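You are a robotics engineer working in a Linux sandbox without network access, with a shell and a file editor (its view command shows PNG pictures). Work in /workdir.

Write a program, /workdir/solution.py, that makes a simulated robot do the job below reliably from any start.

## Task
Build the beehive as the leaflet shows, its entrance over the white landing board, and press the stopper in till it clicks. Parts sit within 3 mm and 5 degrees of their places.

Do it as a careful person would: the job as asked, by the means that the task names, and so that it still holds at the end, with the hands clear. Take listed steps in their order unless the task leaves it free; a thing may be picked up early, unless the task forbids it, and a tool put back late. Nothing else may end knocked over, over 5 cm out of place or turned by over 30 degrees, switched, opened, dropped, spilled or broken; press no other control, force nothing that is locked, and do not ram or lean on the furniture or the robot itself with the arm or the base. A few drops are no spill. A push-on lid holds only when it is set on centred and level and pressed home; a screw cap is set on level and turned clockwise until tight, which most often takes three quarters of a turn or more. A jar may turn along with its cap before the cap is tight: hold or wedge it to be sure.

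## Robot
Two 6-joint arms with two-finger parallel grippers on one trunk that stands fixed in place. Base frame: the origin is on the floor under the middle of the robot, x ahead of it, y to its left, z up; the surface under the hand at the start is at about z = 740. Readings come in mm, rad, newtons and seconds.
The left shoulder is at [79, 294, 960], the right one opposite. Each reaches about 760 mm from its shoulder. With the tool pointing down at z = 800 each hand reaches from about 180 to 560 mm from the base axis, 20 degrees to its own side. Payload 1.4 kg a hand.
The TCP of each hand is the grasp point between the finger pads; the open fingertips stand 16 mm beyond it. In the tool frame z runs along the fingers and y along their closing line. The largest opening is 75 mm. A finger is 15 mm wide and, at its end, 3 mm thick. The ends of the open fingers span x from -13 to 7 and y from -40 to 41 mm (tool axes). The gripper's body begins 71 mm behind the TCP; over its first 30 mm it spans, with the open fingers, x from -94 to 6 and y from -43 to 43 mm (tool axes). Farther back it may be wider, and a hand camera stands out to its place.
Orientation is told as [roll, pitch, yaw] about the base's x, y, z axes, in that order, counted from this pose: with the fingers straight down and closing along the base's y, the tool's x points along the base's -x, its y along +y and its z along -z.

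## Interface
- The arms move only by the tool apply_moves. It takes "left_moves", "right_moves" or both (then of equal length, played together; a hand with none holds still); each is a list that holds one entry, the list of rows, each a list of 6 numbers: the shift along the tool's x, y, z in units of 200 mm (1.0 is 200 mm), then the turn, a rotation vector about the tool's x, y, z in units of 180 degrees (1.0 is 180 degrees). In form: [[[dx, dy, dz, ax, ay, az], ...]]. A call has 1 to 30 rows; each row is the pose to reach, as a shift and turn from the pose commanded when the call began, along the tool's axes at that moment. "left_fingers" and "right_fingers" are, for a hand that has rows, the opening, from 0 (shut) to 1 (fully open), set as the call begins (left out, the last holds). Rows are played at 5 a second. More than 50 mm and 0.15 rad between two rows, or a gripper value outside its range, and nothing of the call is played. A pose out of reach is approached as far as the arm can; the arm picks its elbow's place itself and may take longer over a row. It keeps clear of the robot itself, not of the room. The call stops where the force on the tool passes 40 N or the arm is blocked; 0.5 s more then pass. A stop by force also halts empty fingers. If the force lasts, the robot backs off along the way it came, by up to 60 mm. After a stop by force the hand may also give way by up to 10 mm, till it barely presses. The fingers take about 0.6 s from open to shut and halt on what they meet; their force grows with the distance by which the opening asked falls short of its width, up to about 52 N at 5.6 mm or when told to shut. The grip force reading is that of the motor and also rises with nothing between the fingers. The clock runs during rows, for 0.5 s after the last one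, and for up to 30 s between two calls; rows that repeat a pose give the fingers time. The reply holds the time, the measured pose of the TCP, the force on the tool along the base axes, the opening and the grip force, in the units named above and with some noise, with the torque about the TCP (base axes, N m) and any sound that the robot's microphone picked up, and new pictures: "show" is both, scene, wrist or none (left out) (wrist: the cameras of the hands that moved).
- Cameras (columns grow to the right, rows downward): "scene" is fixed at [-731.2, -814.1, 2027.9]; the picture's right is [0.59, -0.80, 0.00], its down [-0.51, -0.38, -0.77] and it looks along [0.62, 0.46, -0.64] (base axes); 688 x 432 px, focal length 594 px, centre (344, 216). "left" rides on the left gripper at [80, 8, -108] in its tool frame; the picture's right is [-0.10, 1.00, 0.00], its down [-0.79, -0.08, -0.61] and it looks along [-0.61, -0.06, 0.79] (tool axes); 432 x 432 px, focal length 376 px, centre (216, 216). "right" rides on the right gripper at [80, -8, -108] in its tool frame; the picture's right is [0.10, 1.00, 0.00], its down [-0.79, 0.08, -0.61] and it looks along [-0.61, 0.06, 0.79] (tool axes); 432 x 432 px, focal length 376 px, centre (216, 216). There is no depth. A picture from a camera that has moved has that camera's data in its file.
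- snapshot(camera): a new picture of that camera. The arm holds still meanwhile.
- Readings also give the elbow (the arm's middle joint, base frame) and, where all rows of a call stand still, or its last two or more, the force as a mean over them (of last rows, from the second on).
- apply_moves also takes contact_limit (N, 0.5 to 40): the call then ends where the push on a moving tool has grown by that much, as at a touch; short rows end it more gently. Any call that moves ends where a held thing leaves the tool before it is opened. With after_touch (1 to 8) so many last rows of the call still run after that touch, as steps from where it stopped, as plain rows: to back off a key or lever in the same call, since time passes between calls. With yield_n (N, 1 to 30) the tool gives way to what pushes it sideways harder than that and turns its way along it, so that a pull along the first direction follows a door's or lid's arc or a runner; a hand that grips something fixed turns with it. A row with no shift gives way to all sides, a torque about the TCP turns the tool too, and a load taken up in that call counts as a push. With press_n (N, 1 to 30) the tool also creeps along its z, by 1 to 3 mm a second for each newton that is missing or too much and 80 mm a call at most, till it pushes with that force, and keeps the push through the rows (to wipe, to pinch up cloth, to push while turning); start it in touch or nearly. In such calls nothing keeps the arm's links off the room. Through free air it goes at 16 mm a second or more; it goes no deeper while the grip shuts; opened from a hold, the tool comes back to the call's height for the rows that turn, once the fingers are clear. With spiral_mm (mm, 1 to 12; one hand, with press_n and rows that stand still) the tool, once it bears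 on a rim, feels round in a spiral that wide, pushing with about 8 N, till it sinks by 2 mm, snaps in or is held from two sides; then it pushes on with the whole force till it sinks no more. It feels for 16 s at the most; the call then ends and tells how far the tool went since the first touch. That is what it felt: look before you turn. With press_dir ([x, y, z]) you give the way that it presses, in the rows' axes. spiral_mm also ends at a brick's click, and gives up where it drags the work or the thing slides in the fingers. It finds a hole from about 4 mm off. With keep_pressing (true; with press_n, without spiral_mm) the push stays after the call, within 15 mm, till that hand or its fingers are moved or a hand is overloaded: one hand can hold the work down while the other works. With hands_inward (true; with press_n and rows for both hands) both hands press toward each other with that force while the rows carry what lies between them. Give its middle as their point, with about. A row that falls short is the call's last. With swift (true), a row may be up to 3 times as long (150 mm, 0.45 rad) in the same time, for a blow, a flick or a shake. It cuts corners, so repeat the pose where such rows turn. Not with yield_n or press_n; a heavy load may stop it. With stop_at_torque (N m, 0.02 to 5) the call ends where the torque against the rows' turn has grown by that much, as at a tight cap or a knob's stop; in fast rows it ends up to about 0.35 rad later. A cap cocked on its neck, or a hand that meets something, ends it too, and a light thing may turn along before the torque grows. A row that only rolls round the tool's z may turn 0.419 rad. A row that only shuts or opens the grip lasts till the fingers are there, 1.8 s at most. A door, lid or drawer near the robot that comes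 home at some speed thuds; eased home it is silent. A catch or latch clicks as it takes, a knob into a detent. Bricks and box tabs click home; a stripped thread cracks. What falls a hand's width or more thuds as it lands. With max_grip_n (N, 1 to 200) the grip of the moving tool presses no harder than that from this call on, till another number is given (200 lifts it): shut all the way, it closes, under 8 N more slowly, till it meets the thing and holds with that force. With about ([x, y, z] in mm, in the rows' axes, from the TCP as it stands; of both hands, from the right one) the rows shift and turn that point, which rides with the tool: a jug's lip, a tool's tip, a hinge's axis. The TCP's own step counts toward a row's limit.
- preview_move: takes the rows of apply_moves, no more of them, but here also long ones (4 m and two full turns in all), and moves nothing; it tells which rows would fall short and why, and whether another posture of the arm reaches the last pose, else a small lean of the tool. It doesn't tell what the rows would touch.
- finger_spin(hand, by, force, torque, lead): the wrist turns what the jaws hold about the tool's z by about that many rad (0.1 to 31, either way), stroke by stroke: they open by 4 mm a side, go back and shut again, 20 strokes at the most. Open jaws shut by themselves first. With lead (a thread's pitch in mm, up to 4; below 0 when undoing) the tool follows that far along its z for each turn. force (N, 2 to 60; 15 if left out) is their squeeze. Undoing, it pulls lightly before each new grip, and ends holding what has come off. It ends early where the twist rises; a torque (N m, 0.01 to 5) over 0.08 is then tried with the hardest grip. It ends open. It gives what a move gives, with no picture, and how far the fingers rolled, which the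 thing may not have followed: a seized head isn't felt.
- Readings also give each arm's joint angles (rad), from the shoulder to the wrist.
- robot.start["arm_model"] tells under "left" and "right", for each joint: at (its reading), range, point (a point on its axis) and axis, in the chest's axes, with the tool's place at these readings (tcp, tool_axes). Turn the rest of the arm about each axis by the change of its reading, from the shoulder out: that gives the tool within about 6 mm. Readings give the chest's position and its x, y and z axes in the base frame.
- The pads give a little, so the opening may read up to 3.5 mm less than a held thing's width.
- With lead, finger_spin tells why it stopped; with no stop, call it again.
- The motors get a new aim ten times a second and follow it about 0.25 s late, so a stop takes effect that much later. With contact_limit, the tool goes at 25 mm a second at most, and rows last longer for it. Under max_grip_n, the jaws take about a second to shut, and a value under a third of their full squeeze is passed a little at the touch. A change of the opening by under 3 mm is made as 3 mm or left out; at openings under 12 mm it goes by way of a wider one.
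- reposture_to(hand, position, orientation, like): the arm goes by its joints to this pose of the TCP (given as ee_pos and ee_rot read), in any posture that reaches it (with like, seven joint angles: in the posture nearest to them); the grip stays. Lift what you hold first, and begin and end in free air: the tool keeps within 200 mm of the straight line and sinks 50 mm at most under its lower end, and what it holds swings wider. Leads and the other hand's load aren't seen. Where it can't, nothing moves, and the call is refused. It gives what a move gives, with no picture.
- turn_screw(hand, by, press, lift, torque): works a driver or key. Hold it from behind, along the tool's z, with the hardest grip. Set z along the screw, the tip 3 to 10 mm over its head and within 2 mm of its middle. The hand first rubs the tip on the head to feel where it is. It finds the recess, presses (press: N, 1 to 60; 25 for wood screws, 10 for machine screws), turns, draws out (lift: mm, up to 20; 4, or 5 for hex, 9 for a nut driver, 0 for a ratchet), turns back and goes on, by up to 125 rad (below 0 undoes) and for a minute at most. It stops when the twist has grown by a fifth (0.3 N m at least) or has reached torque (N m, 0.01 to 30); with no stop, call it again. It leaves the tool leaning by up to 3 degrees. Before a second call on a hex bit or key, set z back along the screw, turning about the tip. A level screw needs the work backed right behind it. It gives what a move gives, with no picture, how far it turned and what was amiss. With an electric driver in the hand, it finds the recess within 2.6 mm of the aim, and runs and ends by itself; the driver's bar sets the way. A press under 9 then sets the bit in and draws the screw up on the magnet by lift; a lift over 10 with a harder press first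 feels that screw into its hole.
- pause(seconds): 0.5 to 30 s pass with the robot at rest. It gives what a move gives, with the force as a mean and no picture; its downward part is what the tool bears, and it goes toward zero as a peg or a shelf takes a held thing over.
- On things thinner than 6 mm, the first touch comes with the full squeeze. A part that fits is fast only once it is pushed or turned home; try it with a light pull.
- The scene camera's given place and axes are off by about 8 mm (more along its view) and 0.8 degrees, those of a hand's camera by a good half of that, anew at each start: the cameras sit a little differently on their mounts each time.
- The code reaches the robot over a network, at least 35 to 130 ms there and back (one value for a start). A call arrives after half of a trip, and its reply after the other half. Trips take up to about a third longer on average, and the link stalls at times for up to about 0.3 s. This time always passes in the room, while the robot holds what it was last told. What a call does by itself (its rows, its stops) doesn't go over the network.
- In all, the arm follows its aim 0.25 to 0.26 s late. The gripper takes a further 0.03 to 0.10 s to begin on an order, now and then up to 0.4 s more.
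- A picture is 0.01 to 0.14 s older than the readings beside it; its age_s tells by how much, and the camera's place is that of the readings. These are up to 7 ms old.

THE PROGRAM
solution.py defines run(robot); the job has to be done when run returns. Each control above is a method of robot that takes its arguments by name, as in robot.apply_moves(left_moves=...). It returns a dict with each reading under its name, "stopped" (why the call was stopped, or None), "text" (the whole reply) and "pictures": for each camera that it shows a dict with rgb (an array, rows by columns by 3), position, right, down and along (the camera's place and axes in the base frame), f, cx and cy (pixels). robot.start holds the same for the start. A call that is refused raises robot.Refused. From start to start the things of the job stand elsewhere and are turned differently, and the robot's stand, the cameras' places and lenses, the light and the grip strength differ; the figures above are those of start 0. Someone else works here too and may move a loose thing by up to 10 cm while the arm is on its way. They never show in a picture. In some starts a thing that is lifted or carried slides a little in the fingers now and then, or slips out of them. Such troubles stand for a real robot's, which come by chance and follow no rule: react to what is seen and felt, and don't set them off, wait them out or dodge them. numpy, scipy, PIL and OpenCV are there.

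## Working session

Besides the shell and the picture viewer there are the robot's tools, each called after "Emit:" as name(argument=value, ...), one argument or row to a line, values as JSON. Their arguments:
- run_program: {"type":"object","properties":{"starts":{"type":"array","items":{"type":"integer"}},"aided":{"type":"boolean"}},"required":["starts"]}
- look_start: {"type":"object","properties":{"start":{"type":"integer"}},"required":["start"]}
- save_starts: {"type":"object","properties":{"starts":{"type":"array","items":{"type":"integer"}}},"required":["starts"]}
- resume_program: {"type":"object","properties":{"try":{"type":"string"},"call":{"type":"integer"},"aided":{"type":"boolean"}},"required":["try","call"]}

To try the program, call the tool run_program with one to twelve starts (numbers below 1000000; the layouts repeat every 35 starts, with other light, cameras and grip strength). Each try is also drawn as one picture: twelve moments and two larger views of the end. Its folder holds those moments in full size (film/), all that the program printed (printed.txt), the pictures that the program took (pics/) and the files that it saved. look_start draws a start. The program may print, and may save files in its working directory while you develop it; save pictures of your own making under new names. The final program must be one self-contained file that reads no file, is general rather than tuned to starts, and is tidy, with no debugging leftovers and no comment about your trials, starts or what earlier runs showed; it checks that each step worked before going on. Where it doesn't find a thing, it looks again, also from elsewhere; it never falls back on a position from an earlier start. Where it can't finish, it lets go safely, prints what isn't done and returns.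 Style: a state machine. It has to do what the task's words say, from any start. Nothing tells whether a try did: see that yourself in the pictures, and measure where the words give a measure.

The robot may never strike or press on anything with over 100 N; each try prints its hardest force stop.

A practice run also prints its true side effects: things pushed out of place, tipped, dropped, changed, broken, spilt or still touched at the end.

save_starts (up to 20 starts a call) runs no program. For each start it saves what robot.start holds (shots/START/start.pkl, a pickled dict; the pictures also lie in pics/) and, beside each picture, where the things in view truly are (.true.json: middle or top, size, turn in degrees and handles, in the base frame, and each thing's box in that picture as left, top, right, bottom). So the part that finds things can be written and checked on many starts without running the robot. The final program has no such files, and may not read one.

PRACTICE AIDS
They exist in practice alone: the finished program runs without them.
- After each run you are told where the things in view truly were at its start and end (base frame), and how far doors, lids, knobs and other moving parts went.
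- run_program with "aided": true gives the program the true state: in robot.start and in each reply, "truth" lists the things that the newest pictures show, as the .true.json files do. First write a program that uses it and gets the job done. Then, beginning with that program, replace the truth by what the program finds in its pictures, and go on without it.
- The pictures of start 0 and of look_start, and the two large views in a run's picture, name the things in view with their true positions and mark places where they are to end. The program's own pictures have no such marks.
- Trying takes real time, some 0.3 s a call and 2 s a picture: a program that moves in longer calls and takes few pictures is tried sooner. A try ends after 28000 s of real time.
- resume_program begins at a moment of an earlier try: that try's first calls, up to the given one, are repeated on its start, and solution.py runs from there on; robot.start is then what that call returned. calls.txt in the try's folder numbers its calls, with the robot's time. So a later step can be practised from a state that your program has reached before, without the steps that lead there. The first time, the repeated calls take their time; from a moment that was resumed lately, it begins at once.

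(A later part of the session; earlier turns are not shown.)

View /workdir/runs/004_start0/film.png

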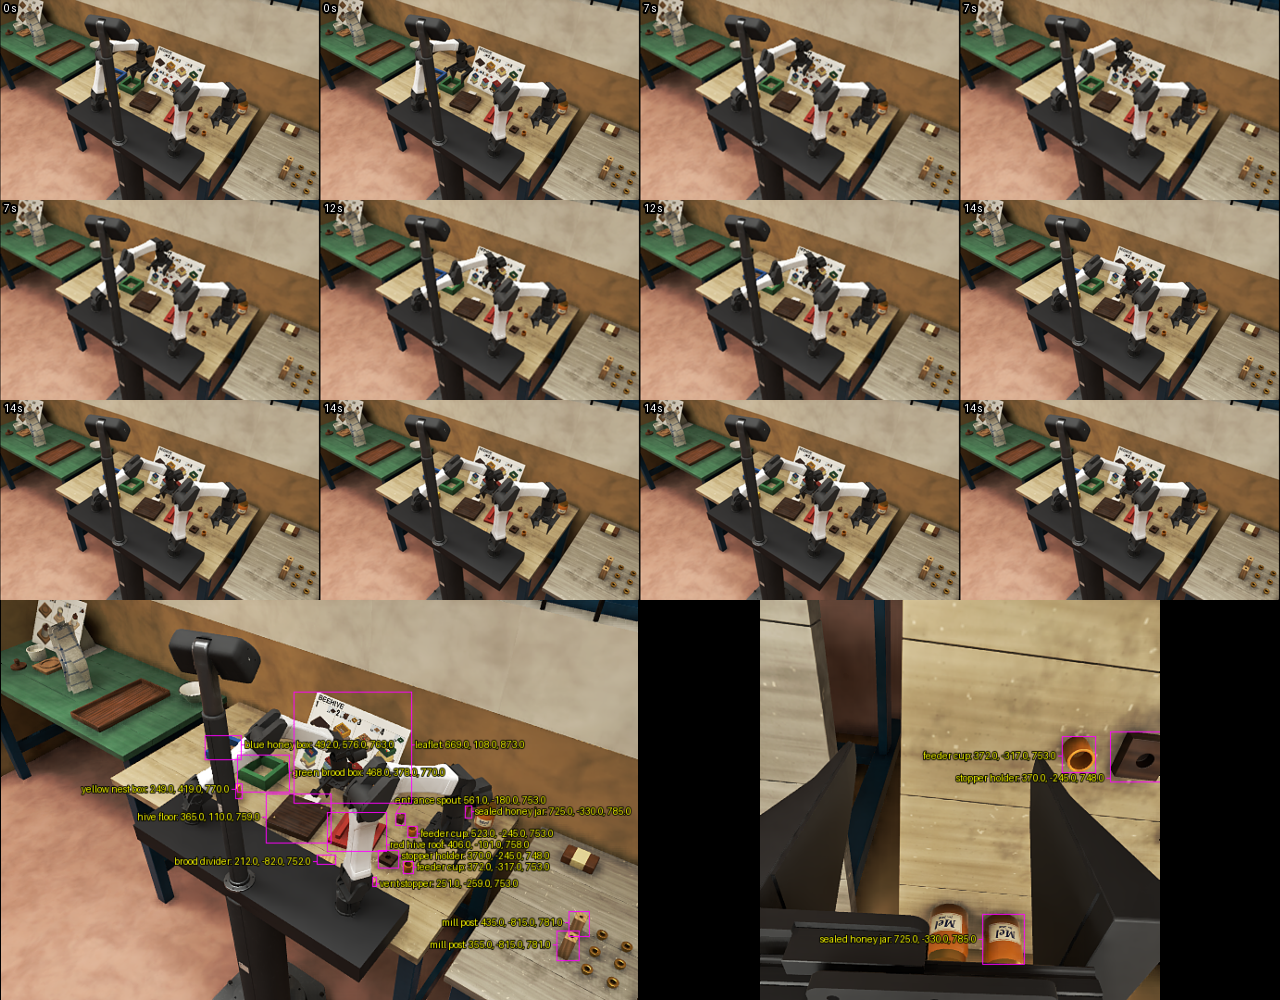

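View /workdir/pics/m.png

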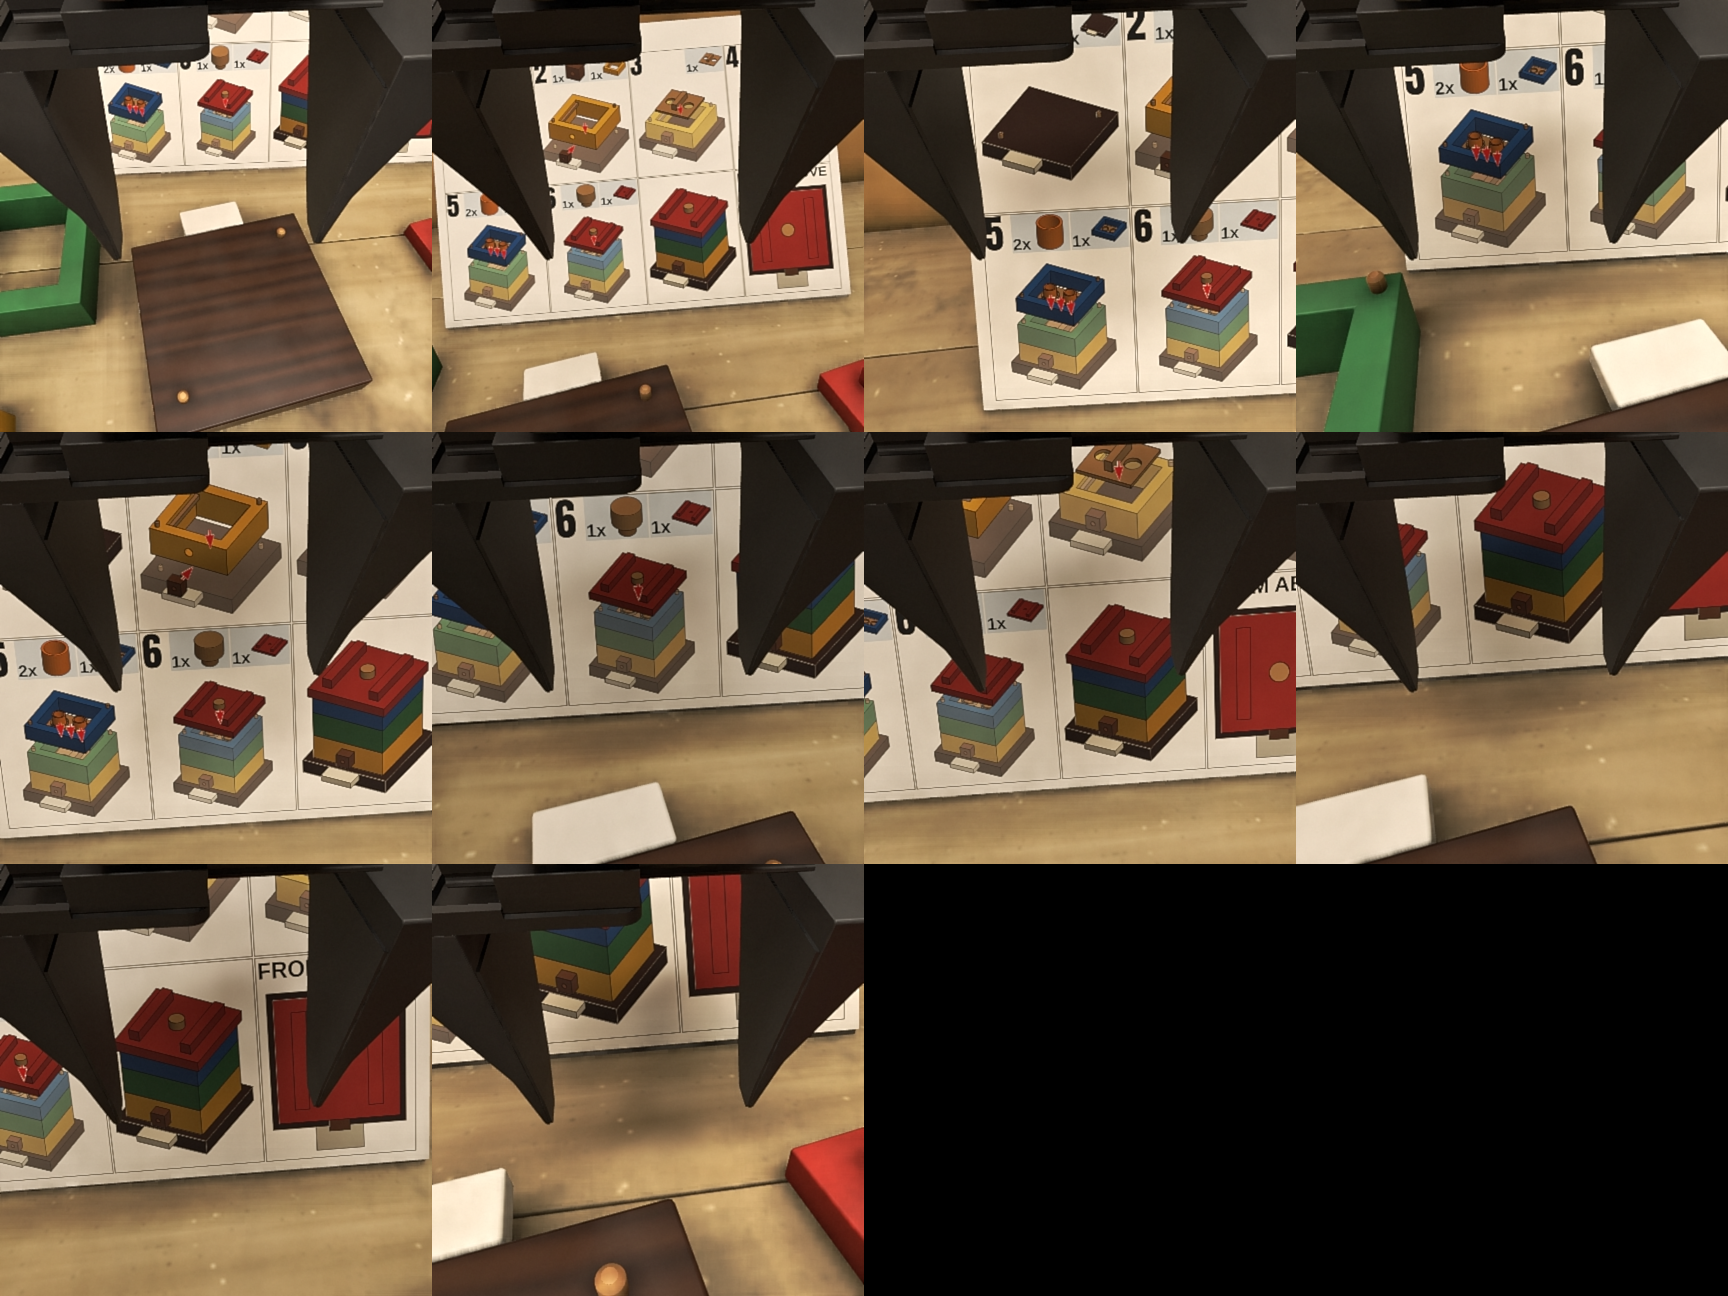

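```bash
cd /workdir; python3 -c "
from PIL import Image
P='runs/004_start0/pics/'
def c(n,b): return Image.open(P+n).rotate(180).crop(b).resize((600,600),Image.LANCZOS)
l=[c('004_left.png',(120,40,300,220)),c('007_left.png',(160,0,320,160)),c('003_left.png',(110,100,270,260)),c('006_left.png',(120,55,330,265)),c('009_left.png',(100,110,280,290)),c('001_left.png',(95,50,305,260))]
im=Image.new('RGB',(1800,1200))
for i,f in enumerate(l): im.paste(f,((i%3)*600,(i//3)*600))
im.save('pics/m.png')
"
```

```text
(no output)
```

View /workdir/pics/m.png

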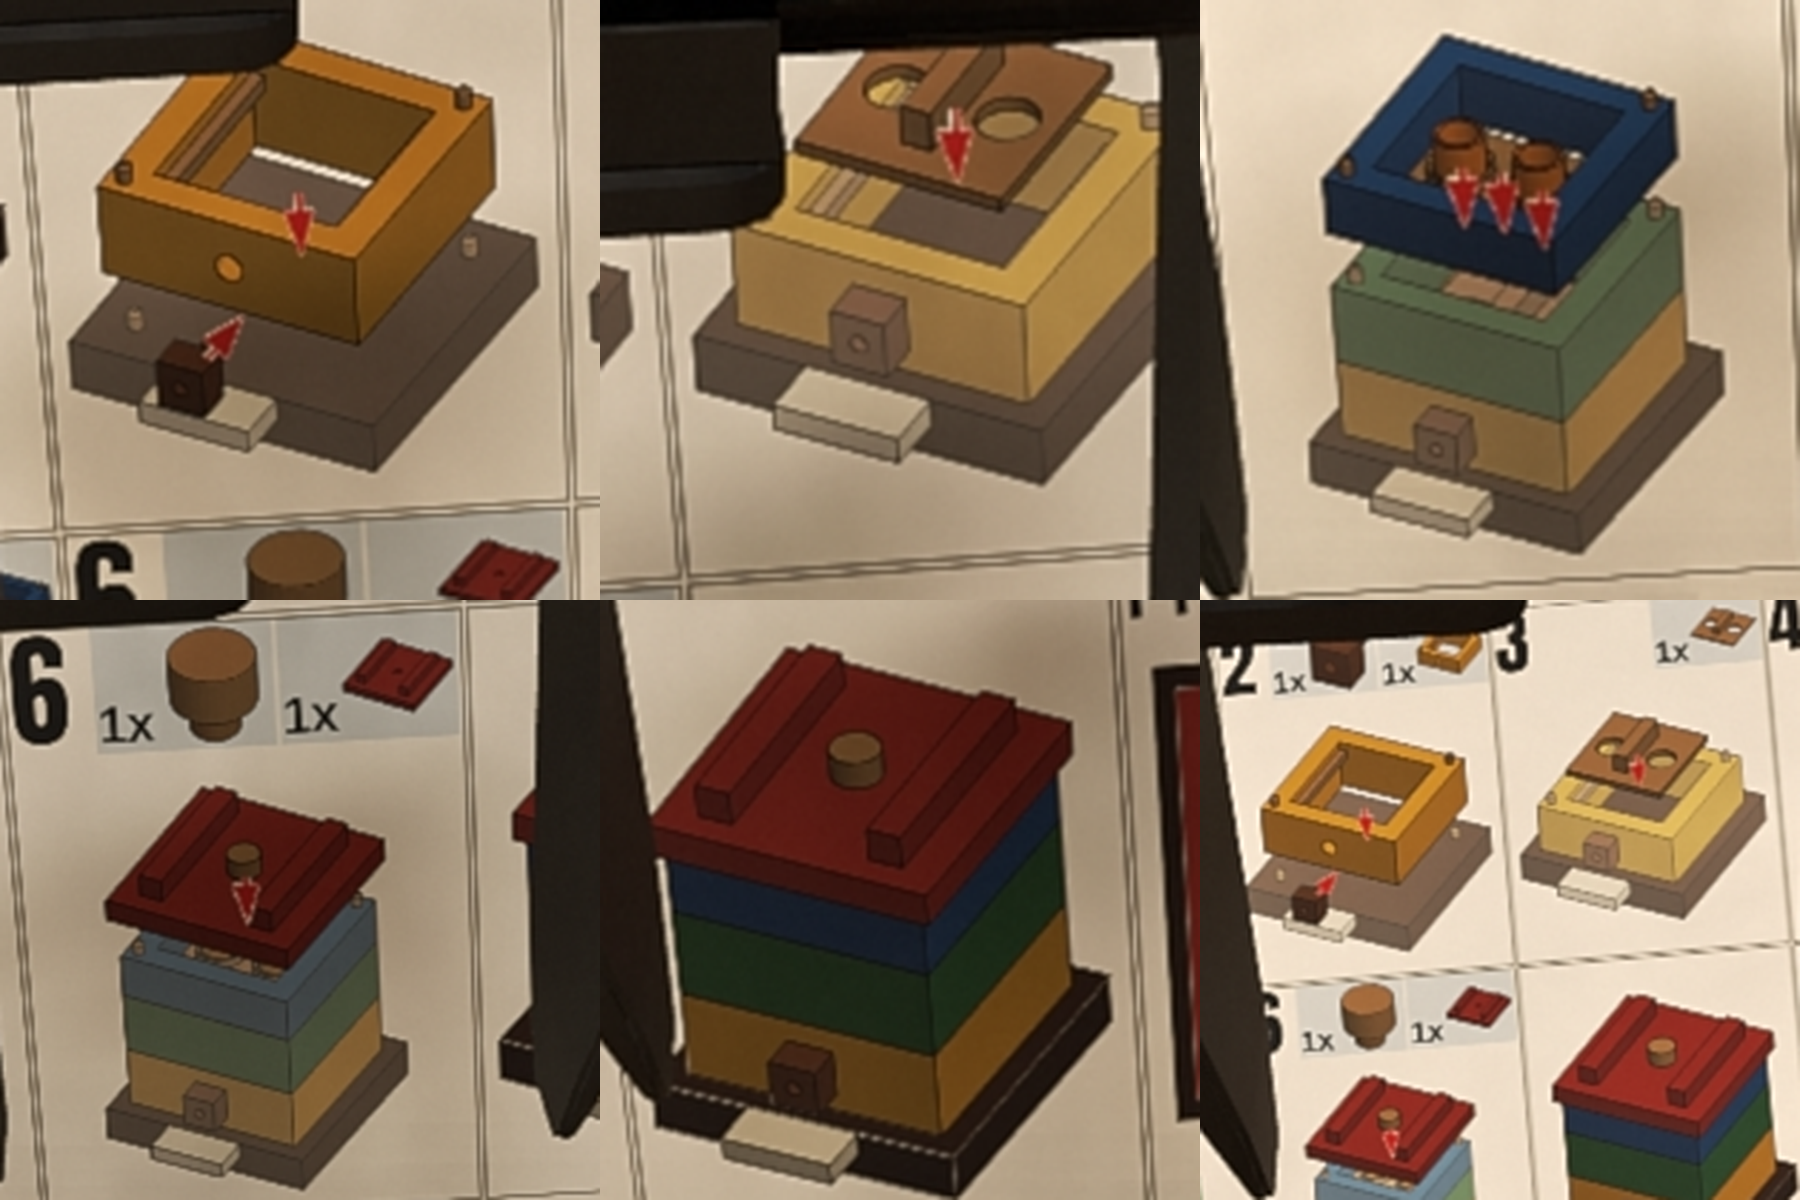

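```bash
cd /workdir; cat > dev/k0.py <<'E'
import pickle,numpy as np
from scipy.spatial.transform import Rotation as Rot
np.set_printoptions(precision=3,suppress=True,linewidth=150)
for s in (0,1,9):
  d=pickle.load(open(f'shots/{s}/start.pkl','rb'))
  for side in('left','right'):
    m=d['arm_model'][side]
    P=np.array(m['point']);A=np.array(m['axis']);t=np.array(m['tcp']);R=np.array(m['tool_axes']).T
    q=np.array(m['at']);q0=np.array([0,0,0,np.pi/2,np.pi/2,np.pi/2,0])
    for i in range(7):
        if i==2: continue
        r=Rot.from_rotvec(A[i]/np.linalg.norm(A[i])*(q0[i]-q[i])).as_matrix()
        P[i+1:]=(P[i+1:]-P[i])@r.T+P[i];A[i+1:]=A[i+1:]@r.T;t=r@(t-P[i])+P[i];R=r@R
    print(s,side);print(np.c_[P,A][[0,1,3,4,5,6]]);print(t,R.ravel())
E
python3 dev/k0.py
```

```text
0 left
[[ 60.    300.    -40.9     0.      0.     -1.   ]
 [ 79.955 299.955   0.     -0.      1.      0.   ]
 [ 80.013 300.025 264.057  -0.      1.     -0.   ]
 [325.014 299.948 324.023  -0.      1.     -0.   ]
 [364.495 299.979 250.084   1.      0.     -0.   ]
 [324.981 299.975 214.717  -0.     -0.      1.   ]]
[280.988 300.046  83.743] [-1.  0.  0.  0.  1.  0. -0.  0. -1.]
0 right
[[  60.    -300.     -40.9      0.       0.       1.   ]
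 [  79.97  -299.947    0.      -0.       1.       0.   ]
 [  80.007 -300.023  263.974   -0.       1.       0.   ]
 [ 324.964 -299.942  323.951   -0.       1.       0.   ]
 [ 364.532 -300.008  249.93    -1.      -0.       0.   ]
 [ 324.999 -299.969  214.646   -0.       0.      -1.   ]]
[ 280.963 -299.963   83.703] [-1. -0. -0.  0.  1.  0.  0.  0. -1.]
1 left
[[ 60.    300.    -40.9     0.      0.     -1.   ]
 [ 79.991 299.921   0.      0.      1.      0.   ]
 [ 80.009 299.982 264.009   0.      1.     -0.   ]
 [325.003 299.936 323.951   0.      1.     -0.   ]
 [364.531 299.957 249.912   1.     -0.     -0.   ]
 [325.011 299.945 214.642   0.      0.      1.   ]]
[281.006 300.011  83.631] [-1.  0. -0.  0.  1. -0.  0. -0. -1.]
1 right
[[  60.    -300.     -40.9      0.       0.       1.   ]
 [  79.992 -299.999   -0.       0.       1.       0.   ]
 [  79.992 -300.031  264.035    0.       1.       0.   ]
 [ 324.957 -299.972  324.041    0.       1.       0.   ]
 [ 364.521 -300.06   249.991   -1.       0.      -0.   ]
 [ 325.072 -300.017  214.737    0.       0.      -1.   ]]
[ 281.006 -299.93    83.657] [-1.  0.  0.  0.  1.  0. -0.  0. -1.]
9 left
[[ 60.    300.    -40.9     0.      0.     -1.   ]
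 [ 80.014 299.94    0.     -0.      1.      0.   ]
 [ 80.04  299.953 263.974  -0.      1.      0.   ]
 [325.026 299.968 323.917  -0.      1.      0.   ]
 [364.473 300.01  249.954   1.      0.     -0.   ]
 [324.999 300.014 214.613   0.      0.      1.   ]]
[281.027 300.052  83.692] [-1. -0. -0. -0.  1. -0.  0. -0. -1.]
9 right
[[  60.    -300.     -40.9      0.       0.       1.   ]
 [  79.998 -299.967    0.      -0.       1.       0.   ]
 [  79.984 -300.007  263.979   -0.       1.       0.   ]
 [ 325.006 -299.952  324.037   -0.       1.       0.   ]
 [ 364.416 -299.973  249.986   -1.       0.       0.   ]
 [ 325.005 -300.023  214.736   -0.      -0.      -1.   ]]
[ 281.004 -300.024   83.67 ] [-1. -0. -0. -0.  1. -0.  0. -0. -1.]
```

```bash
cd /workdir; cat > dev/kin.py <<'E'
import numpy as np
from scipy.spatial.transform import Rotation as Rot
R0=np.diag([-1.,1.,-1.])
def rx(a): c,s=np.cos(a),np.sin(a);return np.array([[1,0,0],[0,c,-s],[0,s,c]])
def ry(a): c,s=np.cos(a),np.sin(a);return np.array([[c,0,s],[0,1,0],[-s,0,c]])
def rz(a): c,s=np.cos(a),np.sin(a);return np.array([[c,-s,0],[s,c,0],[0,0,1]])
def T(R=None,p=None):
    M=np.eye(4)
    if R is not None: M[:3,:3]=R
    if p is not None: M[:3,3]=p
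    return M
def ori(rpy): return Rot.from_euler('xyz',rpy).as_matrix()@R0
def rpy(R): return Rot.from_matrix(R@R0).as_euler('xyz')
BASE={'left':np.array([60.,300,960]),'right':np.array([60.,-300,960])}
UP=264.;FORE=np.hypot(245,60);FA=np.arctan2(60,245)
# own joint convention: q0 yaw(+z), q1,q2,q3 pitches(+y), q4 about +x, q5 about +z; all zero at the L-shaped posture
LO={'left':np.array([-3.019,-1.536,-1.536,-3.107,-1.536,-2.059]),'right':np.array([-2.583,-1.536,-1.536,-3.107,-1.536,-2.059])}
HI={'left':np.array([2.583,2.059,1.483,-0.035,1.536,2.059]),'right':np.array([3.019,2.059,1.483,-0.035,1.536,2.059])}
def from_reading(side,j):
    s=1 if side=='right' else -1
    return np.array([s*j[0],j[1],j[3]-np.pi/2,j[4]-np.pi/2,-s*(j[5]-np.pi/2),-s*j[6]])
def fk(side,q):
    R=rz(q[0]);p=BASE[side]+R@[20,0,0]
    R=R@ry(q[1]);p=p+R@[0,0,264]
    R=R@ry(q[2]);p=p+R@[245,0,60]
    R=R@ry(q[3]);p=p+R@[0,0,-74]
    R=R@rx(q[4])@rz(q[5]);p=p+R@[-44,0,-166.3]
    return T(R@R0,p)
def ik(side,M):
    R=M[:3,:3]@R0;W=M[:3,3]-R@[-44,0,-166.3]-BASE[side]
    q0=np.arctan2(W[1],W[0]);L=rz(-q0)@R
    q4=np.arcsin(-L[1,2]);s=np.arctan2(L[0,2],L[2,2]);q5=np.arctan2(L[1,0],L[1,1])
    u=np.hypot(W[0],W[1])-20+74*np.sin(s);w=W[2]+74*np.cos(s)
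    d=np.hypot(u,w)
    if d>UP+FORE: return None
    q1=np.arctan2(u,w)-np.arccos((UP**2+d*d-FORE**2)/(2*UP*d))
    e=np.arccos((d*d-UP**2-FORE**2)/(2*UP*FORE))
    q2=e-np.pi/2+FA
    return np.array([q0,q1,q2,s-q1-q2,q4,q5])
def ok(side,M,m=0.05):
    q=ik(side,M)
    return q is not None and (q>LO[side]+m).all() and (q<HI[side]-m).all() and q[2]>-1.0
if __name__=='__main__':
    import pickle
    np.set_printoptions(precision=3,suppress=True,linewidth=150)
    for s in (0,1,9):
        d=pickle.load(open(f'shots/{s}/start.pkl','rb'))
        for side in('left','right'):
            q=from_reading(side,d[side+'_joint angles']);M=fk(side,q)
            print(q,M[:3,3]-d[side+'_ee_pos'],rpy(M[:3,:3])-d[side+'_ee_rot'],ik(side,M)-q)
            p=d['pictures'][side];Mt=T(ori(d[side+'_ee_rot']),d[side+'_ee_pos'])
            C=T(np.c_[p['right'],p['down'],p['along']],p['position']);print((np.linalg.inv(Mt)@C)[:3].T.ravel())
    for tilt in (0,15,30,45):
      for z in (755,810,860,910,950,1000,1050):
        o=[]
        for roll in (0,90,110):
            rs=[r for r in range(0,800,5) if ok('left',T(ry(-np.radians(tilt))@rz(np.radians(roll))@R0,[60+r,300,z]))]
            o.append((rs[0],rs[-1]) if rs else None)
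        print(tilt,z,o)
E
python3 dev/kin.py
```

```text
[-0.309  0.269  0.    -0.281 -0.002  0.307] [-0.05  -0.139  0.338] [-0.     0.    -0.002] [ 0.  0. -0.  0.  0.  0.]
[  -0.1      0.995    0.      -0.788   -0.079   -0.611   -0.608   -0.062    0.792   79.624    8.263 -107.425]
[-0.515  0.106  0.211 -0.313 -0.016  0.51 ] [ 0.241  0.022 -0.052] [ 0. -0. -0.] [-0. -0.  0. -0. -0.  0.]
[   0.094    0.996   -0.      -0.787    0.075   -0.612   -0.609    0.058    0.791   80.185   -7.101 -108.868]
[-0.469  0.148  0.012 -0.171 -0.012  0.466] [-0.265 -0.25   0.205] [ 0.001  0.001 -0.   ] [ 0.  0.  0. -0.  0.  0.]
[  -0.098    0.995    0.      -0.787   -0.078   -0.613   -0.61    -0.06     0.79    79.493    7.344 -107.33 ]
[-0.45   0.112  0.    -0.117 -0.007  0.447] [-0.178  0.022 -0.102] [0.001 0.003 0.001] [-0. -0.  0. -0.  0.  0.]
[   0.097    0.995    0.001   -0.787    0.077   -0.612   -0.609    0.059    0.791   79.035   -8.4   -109.046]
[ 0.55   0.094  0.225 -0.316  0.012 -0.543] [-0.011  0.03   0.14 ] [-0.  0.  0.] [-0. -0.  0. -0.  0.  0.]
[  -0.098    0.995    0.001   -0.788   -0.077   -0.611   -0.607   -0.06     0.792   79.422    7.814 -107.124]
[-0.602  0.086 -0.002 -0.087 -0.     0.6  ] [-0.258  0.132 -0.082] [0.    0.002 0.   ] [ 0. -0.  0.  0.  0.  0.]
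[   0.098    0.995    0.001   -0.788    0.078   -0.61    -0.607    0.059    0.792   79.252   -7.676 -108.503]
0 755 [(70, 480), (105, 525), (120, 540)]
0 810 [(15, 475), (40, 515), (55, 530)]
0 860 [(0, 465), (0, 505), (0, 520)]
0 910 [(10, 440), (30, 480), (50, 495)]
0 950 [(45, 405), (80, 445), (95, 460)]
0 1000 [(120, 330), (160, 370), (175, 385)]
0 1050 [None, None, None]
15 755 [(130, 545), (170, 585), (185, 600)]
15 810 [(70, 540), (0, 580), (0, 595)]
15 860 [(10, 525), (0, 570), (0, 585)]
15 910 [(25, 510), (50, 555), (65, 570)]
15 950 [(45, 490), (75, 535), (90, 555)]
15 1000 [(80, 460), (110, 510), (120, 525)]
15 1050 [(145, 395), (170, 455), (175, 475)]
30 755 [(200, 610), (235, 645), (245, 660)]
30 810 [(160, 600), (25, 640), (230, 655)]
30 860 [(70, 590), (25, 635), (40, 650)]
30 910 [(50, 575), (80, 620), (95, 635)]
30 950 [(50, 560), (95, 605), (110, 620)]
30 1000 [(60, 530), (110, 580), (120, 600)]
30 1050 [(90, 495), (130, 550), (140, 565)]
45 755 [(260, 665), (55, 695), (70, 705)]
45 810 [(245, 665), (55, 695), (70, 705)]
45 860 [(140, 655), (55, 690), (70, 700)]
45 910 [(115, 645), (110, 680), (115, 695)]
45 950 [(90, 630), (120, 670), (130, 685)]
45 1000 [(90, 605), (130, 650), (140, 665)]
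45 1050 [(90, 575), (140, 625), (145, 640)]/workdir/dev/kin.py:36: RuntimeWarning: invalid value encountered in arccos
  q1=np.arctan2(u,w)-np.arccos((UP**2+d*d-FORE**2)/(2*UP*d))
/workdir/dev/kin.py:37: RuntimeWarning: invalid value encountered in arccos
  e=np.arccos((d*d-UP**2-FORE**2)/(2*UP*FORE))
```

```bash
cd /workdir; cat > dev/base.py <<'E'
import sys; sys.path.insert(0,'/workdir/dev')
import numpy as np, json, pickle, os, time
from kin import *
np.set_printoptions(precision=2,suppress=True,linewidth=170)
LOG=[]
TRUTH={}
def note(r):
    got={}
    for t in r.get('truth') or []: got.setdefault(t['name'],[]).append(t)
    TRUTH.update(got)
def tru(n,i=0): t=TRUTH[n][i]; return np.array(t['centre']),np.radians(t['yaw'])
def dump(): pickle.dump(LOG,open('log.pkl','wb'))
class Arm:
    def __init__(s,robot,side):
        s.r=robot;s.side=side;s.last=robot.start;note(robot.start)
        s.p=np.array(robot.start[side+'_ee_pos'],float);s.R=ori([0,0,0])
    def meas(s):
        return np.array(s.last[s.side+'_ee_pos']),ori(s.last[s.side+'_ee_rot'])
    def sync(s): s.p,s.R=s.meas()
    def go(s,p,R=None,step=40,hold=0,tag='',joint=False,**kw):
        R=s.R if R is None else R
        p=np.array(p,float)
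        if joint:
            qa=ik(s.side,T(s.R,s.p));qb=ik(s.side,T(R,p))
            n=max(1,int(np.ceil(max(np.abs(qb-qa).sum()/0.14,np.linalg.norm(p-s.p)/30))))
            path=[fk(s.side,qa+(qb-qa)*(i+1)/n) for i in range(n)]
        else:
            rv=Rot.from_matrix(s.R.T@R).as_rotvec()
            n=max(1,int(np.ceil(max(np.linalg.norm(p-s.p)/step,np.linalg.norm(rv)/0.13))))
            path=[T(s.R@Rot.from_rotvec(rv*(i+1)/n).as_matrix(),s.p+(p-s.p)*(i+1)/n) for i in range(n)]
        path+=[path[-1]]*hold
        while path:
            m=30 if not joint else 18
            part,path=path[:m],path[m:]
            rows=[list(s.R.T@(M[:3,3]-s.p)/200)+list(Rot.from_matrix(s.R.T@M[:3,:3]).as_rotvec()/np.pi) for M in part]
            k=dict(kw)
            if path: k.pop('show',None)
            if 'fingers' in k: k[s.side+'_fingers']=k.pop('fingers')
            s.last=s.r.apply_moves(**{s.side+'_moves':[rows]},**k)
            s.p=part[-1][:3,3];s.R=part[-1][:3,:3]
            note(s.last)
            LOG.append(dict(side=s.side,tag=tag,cmd=T(s.R,s.p),r=s.last,truth=dict(TRUTH)))
            if s.last['stopped']: break
        mp,mR=s.meas()
        print(len(LOG),tag,s.side,'cmd',s.p.round(1),np.degrees(rpy(s.R)).round(1),'err',(mp-s.p).round(1),np.degrees(Rot.from_matrix(mR@s.R.T).as_rotvec()).round(2),'F',s.last[s.side+'_ft_force'],'w',s.last[s.side+'_grip_width'],'stop',s.last['stopped'],'t',s.last['clock'])
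        return s.last
def view(side,P,yaw,tilt,d,row=110):
    "tool pose whose camera sees P at distance d in picture row"
    R=rz(yaw)@ry(-tilt)@R0
    a=np.radians(37.6)+np.arctan((row-216)/376)
    ray=np.array([-np.sin(a),0,np.cos(a)])
    return T(R,np.array(P)-R@(np.array([80,0,-108])+ray*d))
E
cat > solution.py <<'E'
import sys; sys.path.insert(0,'/workdir/dev')
from base import *
def run(robot):
    A={s:Arm(robot,s) for s in('left','right')}
    def scan(side,name,views,zmin,i=0):
        a=A[side]
        for (roll,tilt,d,row) in views:
            c,_=tru(name,i)
            az=np.arctan2(c[1]-BASE[side][1],c[0]-60)
            M=view(side,c,az+np.radians(roll),np.radians(tilt),d,row)
            cam=M@[80,0,-108,1]
            if not ok(side,M) or M[2,3]<zmin or cam[2]<zmin+20 or M[0,3]<200: print('skip',name,roll,tilt,d,M[:3,3]);continue
            a.go(M[:3,3],M[:3,:3],joint=True,show='wrist',hold=1,tag=name)
    big=[(r,t,d,row) for r in(-100,-50,0,50,100) for t,d,row in((0,290,120),(22,260,150))]
    for n in('blue honey box','green brood box','yellow nest box','hive floor'): scan('left',n,big,835)
    A['left'].go([250,480,960],ori([0,0,0.7]),joint=True)
    small=[(-90,0,180,140),(-45,20,185,150),(0,0,180,140),(45,20,185,150),(90,0,180,140)]
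    scan('right','entrance spout',small,800);scan('right','feeder cup',small,800);scan('right','stopper holder',small[1:3],800)
    scan('right','vent stopper',small,805)
    scan('right','red hive roof',big,820);scan('right','brood divider',[(r,t,d*0.85,row) for r,t,d,row in big],805)
    dump()
E
```

```text
(no output)
```

Emit:
run_program(
  starts=[9],
  aided=true,
)

```text
start 9: the program ran to its end; ended at 261 s after 82 calls; force stops 0; side effects: none; picture: runs/005_start9/film.png
truly, at the start (base frame, mm): hive floor middle [432.0, 128.0, 759.0], turned -87.0 degrees; yellow nest box middle [362.0, 342.0, 770.0], turned 94.0 degrees; entrance spout middle [256.0, -285.0, 753.0], turned 157.0 degrees; brood divider middle [331.0, -32.0, 752.0], turned 92.0 degrees; green brood box middle [579.0, 333.0, 770.0], turned -98.0 degrees; blue honey box middle [462.0, 544.0, 763.0], turned -72.0 degrees; feeder cup middle [560.0, -292.0, 753.0], turned -3.0 degrees; feeder cup middle [490.0, -392.0, 753.0], turned 97.0 degrees; red hive roof middle [548.0, -114.0, 758.0], turned -93.0 degrees; vent stopper middle [410.0, -138.0, 753.0], turned 166.0 degrees; stopper holder middle [470.0, -295.0, 748.0], turned -90.0 degrees
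truly, at the end (base frame, mm): hive floor middle [432.0, 128.0, 759.0], turned -87.0 degrees; yellow nest box middle [362.0, 342.0, 770.0], turned 94.0 degrees; brood divider middle [331.0, -32.0, 752.0], turned 92.0 degrees; green brood box middle [579.0, 333.0, 770.0], turned -98.0 degrees; blue honey box middle [462.0, 544.0, 763.0], turned -72.0 degrees; feeder cup middle [560.0, -292.0, 753.0], turned -3.0 degrees; feeder cup middle [490.0, -392.0, 753.0], turned 97.0 degrees; red hive roof middle [548.0, -114.0, 758.0], turned -93.0 degrees; vent stopper middle [410.0, -138.0, 753.0], turned 166.0 degrees; leaflet middle [790.0, 106.0, 873.0], turned -88.0 degrees
3 vent stopper right cmd [ 409.7 -137.5  806.5] [  0.    0.  114.8] err [-0.1 -5.  -5. ] [-0.83  1.01 -0.94] F [4.8, 1.3, -0.6] w 75.2 stop None t 201.8
skip red hive roof -100 0 290 [541.48 -80.02 916.39]
skip red hive roof -100 22 260 [532.26 -32.   856.19]
skip red hive roof -50 0 290 [517.78 -97.15 916.39]
65 red hive roof right cmd [475.1 -73.3 856.2] [ -0.  -22.  -29.1] err [0.  0.4 2. ] [ 0.33 -0.38  0.34] F [-7.4, -5.5, -0.5] w 75.2 stop None t 208.4
skip red hive roof 0 0 290 [ 515.67 -126.32  916.39]
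67 red hive roof right cmd [ 470.  -143.7  856.2] [  0.  -22.   20.9] err [-1.7 -1.4 -5.8] [-0.81  0.79 -0.43] F [4.4, 2.7, -0.3] w 75.2 stop None t 213.4
skip red hive roof 50 0 290 [ 536.66 -146.69  916.39]
69 red hive roof right cmd [ 520.6 -192.9  856.2] [ -0.  -22.   70.9] err [ 2.3 -0.4  4.3] [-0.51 -1.12 -0.65] F [-4.6, -0.2, 0.2] w 75.2 stop None t 218.4
skip red hive roof 100 0 290 [ 565.75 -143.7   916.39]
skip red hive roof 100 22 260 [ 590.83 -185.67  856.19]
71 brood divider right cmd [321.1 -17.7 870.4] [  0.    0.  -55.3] err [ 4.6  0.8 -4.8] [0.42 0.29 0.03] F [5.5, 2.4, -0.5] w 75.2 stop None t 225.9
72 brood divider right cmd [300.4  12.2 824.9] [  0.  -22.  -55.3] err [ 3.3 -0.5  1.8] [ 0.7  -0.1  -0.01] F [-0.5, -0.1, 1.3] w 75.2 stop None t 228.8
73 brood divider right cmd [313.7 -30.4 870.4] [-0.   0.  -5.3] err [-2.7 -3.6 -8.4] [-1.53  0.84 -0.29] F [0.9, 0.8, -1.5] w 75.2 stop None t 232.4
74 brood divider right cmd [277.5 -27.  824.9] [ -0.  -22.   -5.3] err [ 1.  -3.7 -4.6] [-0.66  1.03  0.15] F [3.2, 2.3, 0.1] w 75.2 stop None t 236.0
76 brood divider right cmd [318.6 -44.2 870.4] [ 0.   0.  44.7] err [1.4 0.3 1.3] [-0.01 -1.3  -0.28] F [-4.4, -3.9, -0.7] w 75.2 stop None t 241.4
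77 brood divider right cmd [292.8 -69.8 824.9] [ -0.  -22.   44.7] err [-0.9 -2.4 -4.6] [-1.07  0.47 -0.16] F [2.2, 3.1, -0.4] w 75.2 stop None t 245.0
79 brood divider right cmd [332.4 -49.4 870.4] [ 0.   0.  94.7] err [ 2.7 -0.8  0.8] [ 0.7  -0.87 -0.89] F [-2.6, -4.5, 0.0] w 75.2 stop None t 250.2
80 brood divider right cmd [335.4 -85.6 824.9] [  0.  -22.   94.7] err [-1.4 -2.  -4.3] [-1.55  0.79 -0.36] F [2.6, 4.2, -0.5] w 75.2 stop None t 253.8
81 brood divider right cmd [345.2 -42.1 870.4] [  0.    0.  144.7] err [ 1.  -1.4  0.1] [ 0.55 -0.11 -0.76] F [-3.2, -4.2, -0.7] w 75.2 stop None t 257.8
82 brood divider right cmd [374.9 -63.1 824.9] [  0.  -22.  144.7] err [2.  0.1 1.8] [-0.14 -1.02 -0.08] F [-6.0, -3.6, 0.4] w 75.2 stop None t 260.6
```

```bash
cd /workdir; ls runs; cat runs/*_start9/printed.txt | cut -c1-170 | head -100
```

```text
002_start1
004_start0
005_start9
2 blue honey box left cmd [449.5 576.2 921.4] [  0.    0.  -68.7] err [-2.3  2.2  3.1] [0.79 0.19 0.96] F [-5.5, -3.6, -1.9] w 75.2 stop None t 6.1
skip blue honey box -100 22 260 [431.73 621.82 861.19]
3 blue honey box left cmd [429.2 555.1 921.4] [  0.    0.  -18.7] err [-1.8  0.9  2. ] [0.65 0.32 0.06] F [-4.5, -2.2, -1.5] w 75.2 stop None t 8.5
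5 blue honey box left cmd [382.9 570.8 861.2] [  0.  -22.  -18.7] err [-2.7  0.5 -4.8] [0.06 1.55 0.59] F [6.0, 5.4, 0.8] w 75.2 stop None t 13.9
skip blue honey box 0 0 290 [432.42 526.05 921.39]
7 blue honey box left cmd [390.6 500.7 861.2] [  0.  -22.   31.3] err [-1.7  1.3 -4.7] [-0.53  1.08 -0.22] F [4.2, 3.5, -0.3] w 75.2 stop None t 19.1
9 blue honey box left cmd [456.7 509.8 921.4] [ 0.   0.  81.3] err [0.3 0.1 1.4] [ 0.68 -0.11 -0.13] F [-8.5, -3.9, -2.2] w 75.2 stop None t 25.7
11 blue honey box left cmd [449.3 461.5 861.2] [  0.  -22.   81.3] err [-1.8  1.9 -6.5] [-0.42  1.69 -0.12] F [5.2, 1.9, -0.1] w 75.2 stop None t 30.9
13 blue honey box left cmd [484.8 518.  921.4] [  0.    0.  131.3] err [-0.7  1.3  1. ] [ 1.16  0.33 -0.28] F [-7.9, -4.8, -2.0] w 75.2 stop None t 36.5
skip blue honey box 100 22 260 [517.06 481.23 861.19]
skip green brood box -100 0 290 [582.83 367.39 928.39]
skip green brood box -100 22 260 [588.25 415.98 868.19]
skip green brood box -50 0 290 [555.12 358.04 928.39]
15 green brood box left cmd [521.4 393.4 868.2] [  0.  -22.  -46.4] err [ -3.9   5.  -10. ] [0.64 2.05 1.17] F [1.3, 0.8, -1.1] w 75.2 stop None t 44.2
skip green brood box 0 0 290 [544.47 330.8  928.39]
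17 green brood box left cmd [495.7 327.7 868.2] [ -0.  -22.    3.6] err [-1.1  2.3 -9. ] [ 0.28  1.51 -0.11] F [4.6, 0.7, 0.1] w 75.2 stop None t 49.2
skip green brood box 50 0 290 [558.48 305.13 928.39]
19 green brood box left cmd [529.5 265.8 868.2] [  0.  -22.   53.6] err [ 1.1  3.3 -1.7] [-0.29  0.08  0.12] F [-5.7, 1.8, -0.9] w 75.2 stop None t 54.2
skip green brood box 100 0 290 [587.16 299.37 928.39]
skip green brood box 100 22 260 [598.69 251.86 868.19]
21 yellow nest box left cmd [363.3 376.6 928.4] [  0.    0.  -92.1] err [ 4.7  1.8 -2.7] [0.98 0.2  0.58] F [3.5, -0.5, -0.2] w 75.2 stop None t 62.5
skip yellow nest box -100 22 260 [365.03 425.44 868.19]
22 yellow nest box left cmd [336.3 365.2 928.4] [  0.    0.  -42.1] err [-0.3  0.9 -1.9] [ 0.91  0.41 -0.32] F [-2.6, -0.2, -1.2] w 75.2 stop None t 64.7
23 yellow nest box left cmd [300.  398.  868.2] [ -0.  -22.  -42.1] err [-1.2  0.5 -1.8] [0.67 1.71 0.41] F [2.9, 1.2, 0.1] w 75.2 stop None t 68.5
25 yellow nest box left cmd [327.7 337.2 928.4] [0.  0.  7.9] err [ 0.7 -0.1 -2.7] [ 0.13 -0.1   0.1 ] F [-3.9, 0.5, -1.5] w 75.2 stop None t 74.0
26 yellow nest box left cmd [279.3 330.5 868.2] [  0.  -22.    7.9] err [ 0.4 -0.3 -1.3] [0.2  1.24 0.54] F [3.0, 0.4, 0.8] w 75.2 stop None t 77.4
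28 yellow nest box left cmd [343.6 312.7 928.4] [ 0.   0.  57.9] err [-0.  -0.2 -2.7] [ 0.5   0.16 -0.22] F [-3.9, -1.8, -1.7] w 75.2 stop None t 82.6
29 yellow nest box left cmd [317.7 271.3 868.2] [  0.  -22.   57.9] err [ 0.   0.8 -2.6] [ 0.2   1.38 -0.11] F [3.6, 0.0, 1.3] w 75.2 stop None t 86.4
30 yellow nest box left cmd [372.6 309.1 928.4] [  0.    0.  107.9] err [-0.6  0.4 -2.8] [ 1.04  0.33 -0.2 ] F [-6.6, -0.7, -3.2] w 75.2 stop None t 90.5
skip yellow nest box 100 22 260 [387.69 262.55 868.19]
33 hive floor left cmd [451.8 156.4 917.4] [   0.     0.  -124.8] err [ 0.5  4.7 -1.9] [0.46 0.17 1.23] F [-5.5, 3.2, -1.6] w 75.2 stop None t 99.8
skip hive floor -100 22 260 [479.67 196.55 857.19]
34 hive floor left cmd [422.9 161.4 917.4] [  0.    0.  -74.8] err [ 2.   1.5 -1.9] [ 0.47  0.25 -0.07] F [-2.4, 1.4, -1.3] w 75.2 stop None t 102.2
35 hive floor left cmd [410.1 208.6 857.2] [  0.  -22.  -74.8] err [-0.6  1.2 -6.3] [0.99 1.55 0.65] F [4.2, -1.4, -1.0] w 75.2 stop None t 106.2
37 hive floor left cmd [400.6 142.5 917.4] [  0.    0.  -24.8] err [ 1.3  0.5 -2.4] [-0.26  0.12 -0.17] F [-6.0, 3.6, -1.7] w 75.2 stop None t 112.1
38 hive floor left cmd [356.2 163.  857.2] [ -0.  -22.  -24.8] err [-0.2  1.8 -5.6] [0.67 1.46 0.52] F [4.9, -1.3, 0.2] w 75.2 stop None t 116.3
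40 hive floor left cmd [400.7 113.3 917.4] [ 0.   0.  25.2] err [ 0.4  0.  -2.5] [ 0.41  0.07 -0.2 ] F [-5.6, 2.6, -1.7] w 75.2 stop None t 122.2
41 hive floor left cmd [356.4  92.5 857.2] [  0.  -22.   25.2] err [-0.4  2.4 -6.9] [0.89 1.62 0.21] F [4.2, -3.4, 0.1] w 75.2 stop None t 126.2
43 hive floor left cmd [423.2  94.5 917.4] [ 0.   0.  75.2] err [ 1.   1.3 -3.1] [ 0.63 -0.29 -0.19] F [-5.0, 2.2, -0.5] w 75.2 stop None t 131.1
skip hive floor 100 22 260 [410.65  47.28 857.19]
45  left cmd [250. 480. 960.] [ 0.   0.  40.1] err [ 2.8  2.7 -1.7] [0.94 0.58 0.69] F [4.6, 3.0, 1.3] w 75.2 stop None t 137.8
47 entrance spout right cmd [ 256.  -285.6  806.5] [  0.    0.  -85.6] err [-0.3 -1.   0.2] [0.23 0.71 0.03] F [3.2, -2.4, -0.9] w 75.2 stop None t 145.5
48 entrance spout right cmd [ 237.3 -269.   803.5] [  0.  -20.  -40.6] err [-0.2 -0.3 -0.9] [ 0.14  0.41 -0.63] F [-1.9, -1.1, 1.3] w 75.2 stop None t 148.8
49 entrance spout right cmd [ 256.6 -285.   806.5] [0.  0.  4.4] err [ 1.5 -0.9 -1.3] [-0.45 -0.84 -0.25] F [-4.6, 1.0, -0.7] w 75.2 stop None t 152.8
50 entrance spout right cmd [ 240.  -303.7  803.5] [ -0.  -20.   49.4] err [-0.9 -0.4 -0.7] [-0.6  0.8 -0.2] F [3.1, 0.4, 0.1] w 75.2 stop None t 156.8
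51 entrance spout right cmd [ 256.  -284.4  806.5] [ 0.   0.  94.4] err [-0.3 -0.1 -1.3] [ 0.56 -0.59 -0.76] F [-1.5, -1.6, -0.3] w 75.2 stop None t 160.1
54 feeder cup right cmd [ 560.  -292.6  806.5] [  0.    0.  -89.1] err [3.3 2.2 5. ] [ 0.03 -1.2   0.56] F [8.2, -0.4, 1.6] w 75.2 stop None t 171.8
55 feeder cup right cmd [ 542.3 -274.9  803.5] [  0.  -20.  -44.1] err [-2.4 -1.8 -7.9] [ 0.26  1.11 -0.93] F [7.5, 0.4, -1.4] w 75.2 stop None t 175.8
skip feeder cup 0 0 180 [ 560.61 -291.99  806.54]
56 feeder cup right cmd [ 542.9 -309.7  803.5] [ -0.  -20.   45.9] err [-2.2  0.4 -6.7] [-0.55  0.92 -0.39] F [1.0, 0.4, -0.8] w 75.2 stop None t 180.0
57 feeder cup right cmd [ 560.  -291.4  806.5] [ 0.   0.  90.9] err [ 4.2 -1.8  5.8] [ 0.3  -1.2  -0.74] F [2.5, 0.0, 0.9] w 75.2 stop None t 184.0
skip stopper holder -45 20 185 [ 452.4  -277.82  798.52]
59 stopper holder right cmd [ 470.6 -295.   801.5] [0.  0.  0.7] err [-2.4  1.1 -5.1] [0.1  1.03 0.73] F [5.4, 0.1, -1.1] w 75.2 stop None t 189.0
61 vent stopper right cmd [ 410.3 -138.5  806.5] [  0.    0.  -65.2] err [-0.6 -2.8 -3.7] [-0.04  1.05 -0.21] F [7.9, 2.8, -1.8] w 75.2 stop None t 194.2
skip vent stopper -45 20 185 [ 386.91 -129.52  803.52]
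62 vent stopper right cmd [ 410.5 -137.7  806.5] [ 0.   0.  24.8] err [ 3.2 -1.5  2.5] [ 0.33 -0.73 -0.72] F [-5.4, -3.8, -0.2] w 75.2 stop None t 198.0
skip vent stopper 45 20 185 [ 401.52 -161.09  803.52]
63 vent stopper right cmd [ 409.7 -137.5  806.5] [  0.    0.  114.8] err [-0.1 -5.  -5. ] [-0.83  1.01 -0.94] F [4.8, 1.3, -0.6] w 75.2 stop None t 201.8
skip red hive roof -100 0 290 [541.48 -80.02 916.39]
skip red hive roof -100 22 260 [532.26 -32.   856.19]
skip red hive roof -50 0 290 [517.78 -97.15 916.39]
65 red hive roof right cmd [475.1 -73.3 856.2] [ -0.  -22.  -29.1] err [0.  0.4 2. ] [ 0.33 -0.38  0.34] F [-7.4, -5.5, -0.5] w 75.2 stop None t 208.4
skip red hive roof 0 0 290 [ 515.67 -126.32  916.39]
67 red hive roof right cmd [ 470.  -143.7  856.2] [  0.  -22.   20.9] err [-1.7 -1.4 -5.8] [-0.81  0.79 -0.43] F [4.4, 2.7, -0.3] w 75.2 stop None t 213.4
skip red hive roof 50 0 290 [ 536.66 -146.69  916.39]
69 red hive roof right cmd [ 520.6 -192.9  856.2] [ -0.  -22.   70.9] err [ 2.3 -0.4  4.3] [-0.51 -1.12 -0.65] F [-4.6, -0.2, 0.2] w 75.2 stop None t 218.4
skip red hive roof 100 0 290 [ 565.75 -143.7   916.39]
skip red hive roof 100 22 260 [ 590.83 -185.67  856.19]
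71 brood divider right cmd [321.1 -17.7 870.4] [  0.    0.  -55.3] err [ 4.6  0.8 -4.8] [0.42 0.29 0.03] F [5.5, 2.4, -0.5] w 75.2 stop None t 225.9
72 brood divider right cmd [300.4  12.2 824.9] [  0.  -22.  -55.3] err [ 3.3 -0.5  1.8] [ 0.7  -0.1  -0.01] F [-0.5, -0.1, 1.3] w 75.2 stop None t 228.8
73 brood divider right cmd [313.7 -30.4 870.4] [-0.   0.  -5.3] err [-2.7 -3.6 -8.4] [-1.53  0.84 -0.29] F [0.9, 0.8, -1.5] w 75.2 stop None t 232.4
74 brood divider right cmd [277.5 -27.  824.9] [ -0.  -22.   -5.3] err [ 1.  -3.7 -4.6] [-0.66  1.03  0.15] F [3.2, 2.3, 0.1] w 75.2 stop None t 236.0
76 brood divider right cmd [318.6 -44.2 870.4] [ 0.   0.  44.7] err [1.4 0.3 1.3] [-0.01 -1.3  -0.28] F [-4.4, -3.9, -0.7] w 75.2 stop None t 241.4
77 brood divider right cmd [292.8 -69.8 824.9] [ -0.  -22.   44.7] err [-0.9 -2.4 -4.6] [-1.07  0.47 -0.16] F [2.2, 3.1, -0.4] w 75.2 stop None t 245.0
79 brood divider right cmd [332.4 -49.4 870.4] [ 0.   0.  94.7] err [ 2.7 -0.8  0.8] [ 0.7  -0.87 -0.89] F [-2.6, -4.5, 0.0] w 75.2 stop None t 250.2
80 brood divider right cmd [335.4 -85.6 824.9] [  0.  -22.   94.7] err [-1.4 -2.  -4.3] [-1.55  0.79 -0.36] F [2.6, 4.2, -0.5] w 75.2 stop None t 253.8
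81 brood divider right cmd [345.2 -42.1 870.4] [  0.    0.  144.7] err [ 1.  -1.4  0.1] [ 0.55 -0.11 -0.76] F [-3.2, -4.2, -0.7] w 75.2 stop None t 257.8
82 brood divider right cmd [374.9 -63.1 824.9] [  0.  -22.  144.7] err [2.  0.1 1.8] [-0.14 -1.02 -0.08] F [-6.0, -3.6, 0.4] w 75.2 stop None t 260.6
```

```bash
cd /workdir; cat > dev/mont.py <<'E'
import pickle,sys,numpy as np,cv2
def mont(ims,cols,name,labels=None):
    h,w=ims[0].shape[:2];rows=(len(ims)+cols-1)//cols
    o=np.zeros((rows*h,cols*w,3),np.uint8)
    for i,m in enumerate(ims):
        m=np.ascontiguousarray(m).copy()
        if labels: cv2.putText(m,str(labels[i]),(4,14),0,0.45,(0,0,0),3);cv2.putText(m,str(labels[i]),(4,14),0,0.45,(255,255,0),1)
        o[(i//cols)*h:(i//cols+1)*h,(i%cols)*w:(i%cols+1)*w]=m
    cv2.imwrite('/workdir/pics/'+name+'.png',o[...,::-1])
def pics(run):
    L=pickle.load(open(f'/workdir/runs/{run}/log.pkl','rb'))
    return [(i,e,e['r']['pictures'][e['side']]) for i,e in enumerate(L) if e['side'] in (e['r'].get('pictures') or {})]
E
python3 -c "
import sys;sys.path.insert(0,'dev')
from mont import *
P=pics('005_start9')
print(len(P))
Q=[p for p in P if p[1]['side']=='left']
Q=[Q[i] for i in (1,2,4,5,8,10,11,12,14,16,19,22)]
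mont([p['rgb'][::-1,::-1] for i,e,p in Q],4,'m',[i for i,e,p in Q])
Q=[p for p in P if p[1]['tag'] in('entrance spout','feeder cup','stopper holder','vent stopper')]
mont([cv2.resize(p['rgb'][::-1,::-1][215:375,136:296],(400,400),interpolation=cv2.INTER_CUBIC) for i,e,p in Q[:6]+Q[7:]],4,'m2',[i for i,e,p in Q[:6]+Q[7:]])
"
```

```text
52
```

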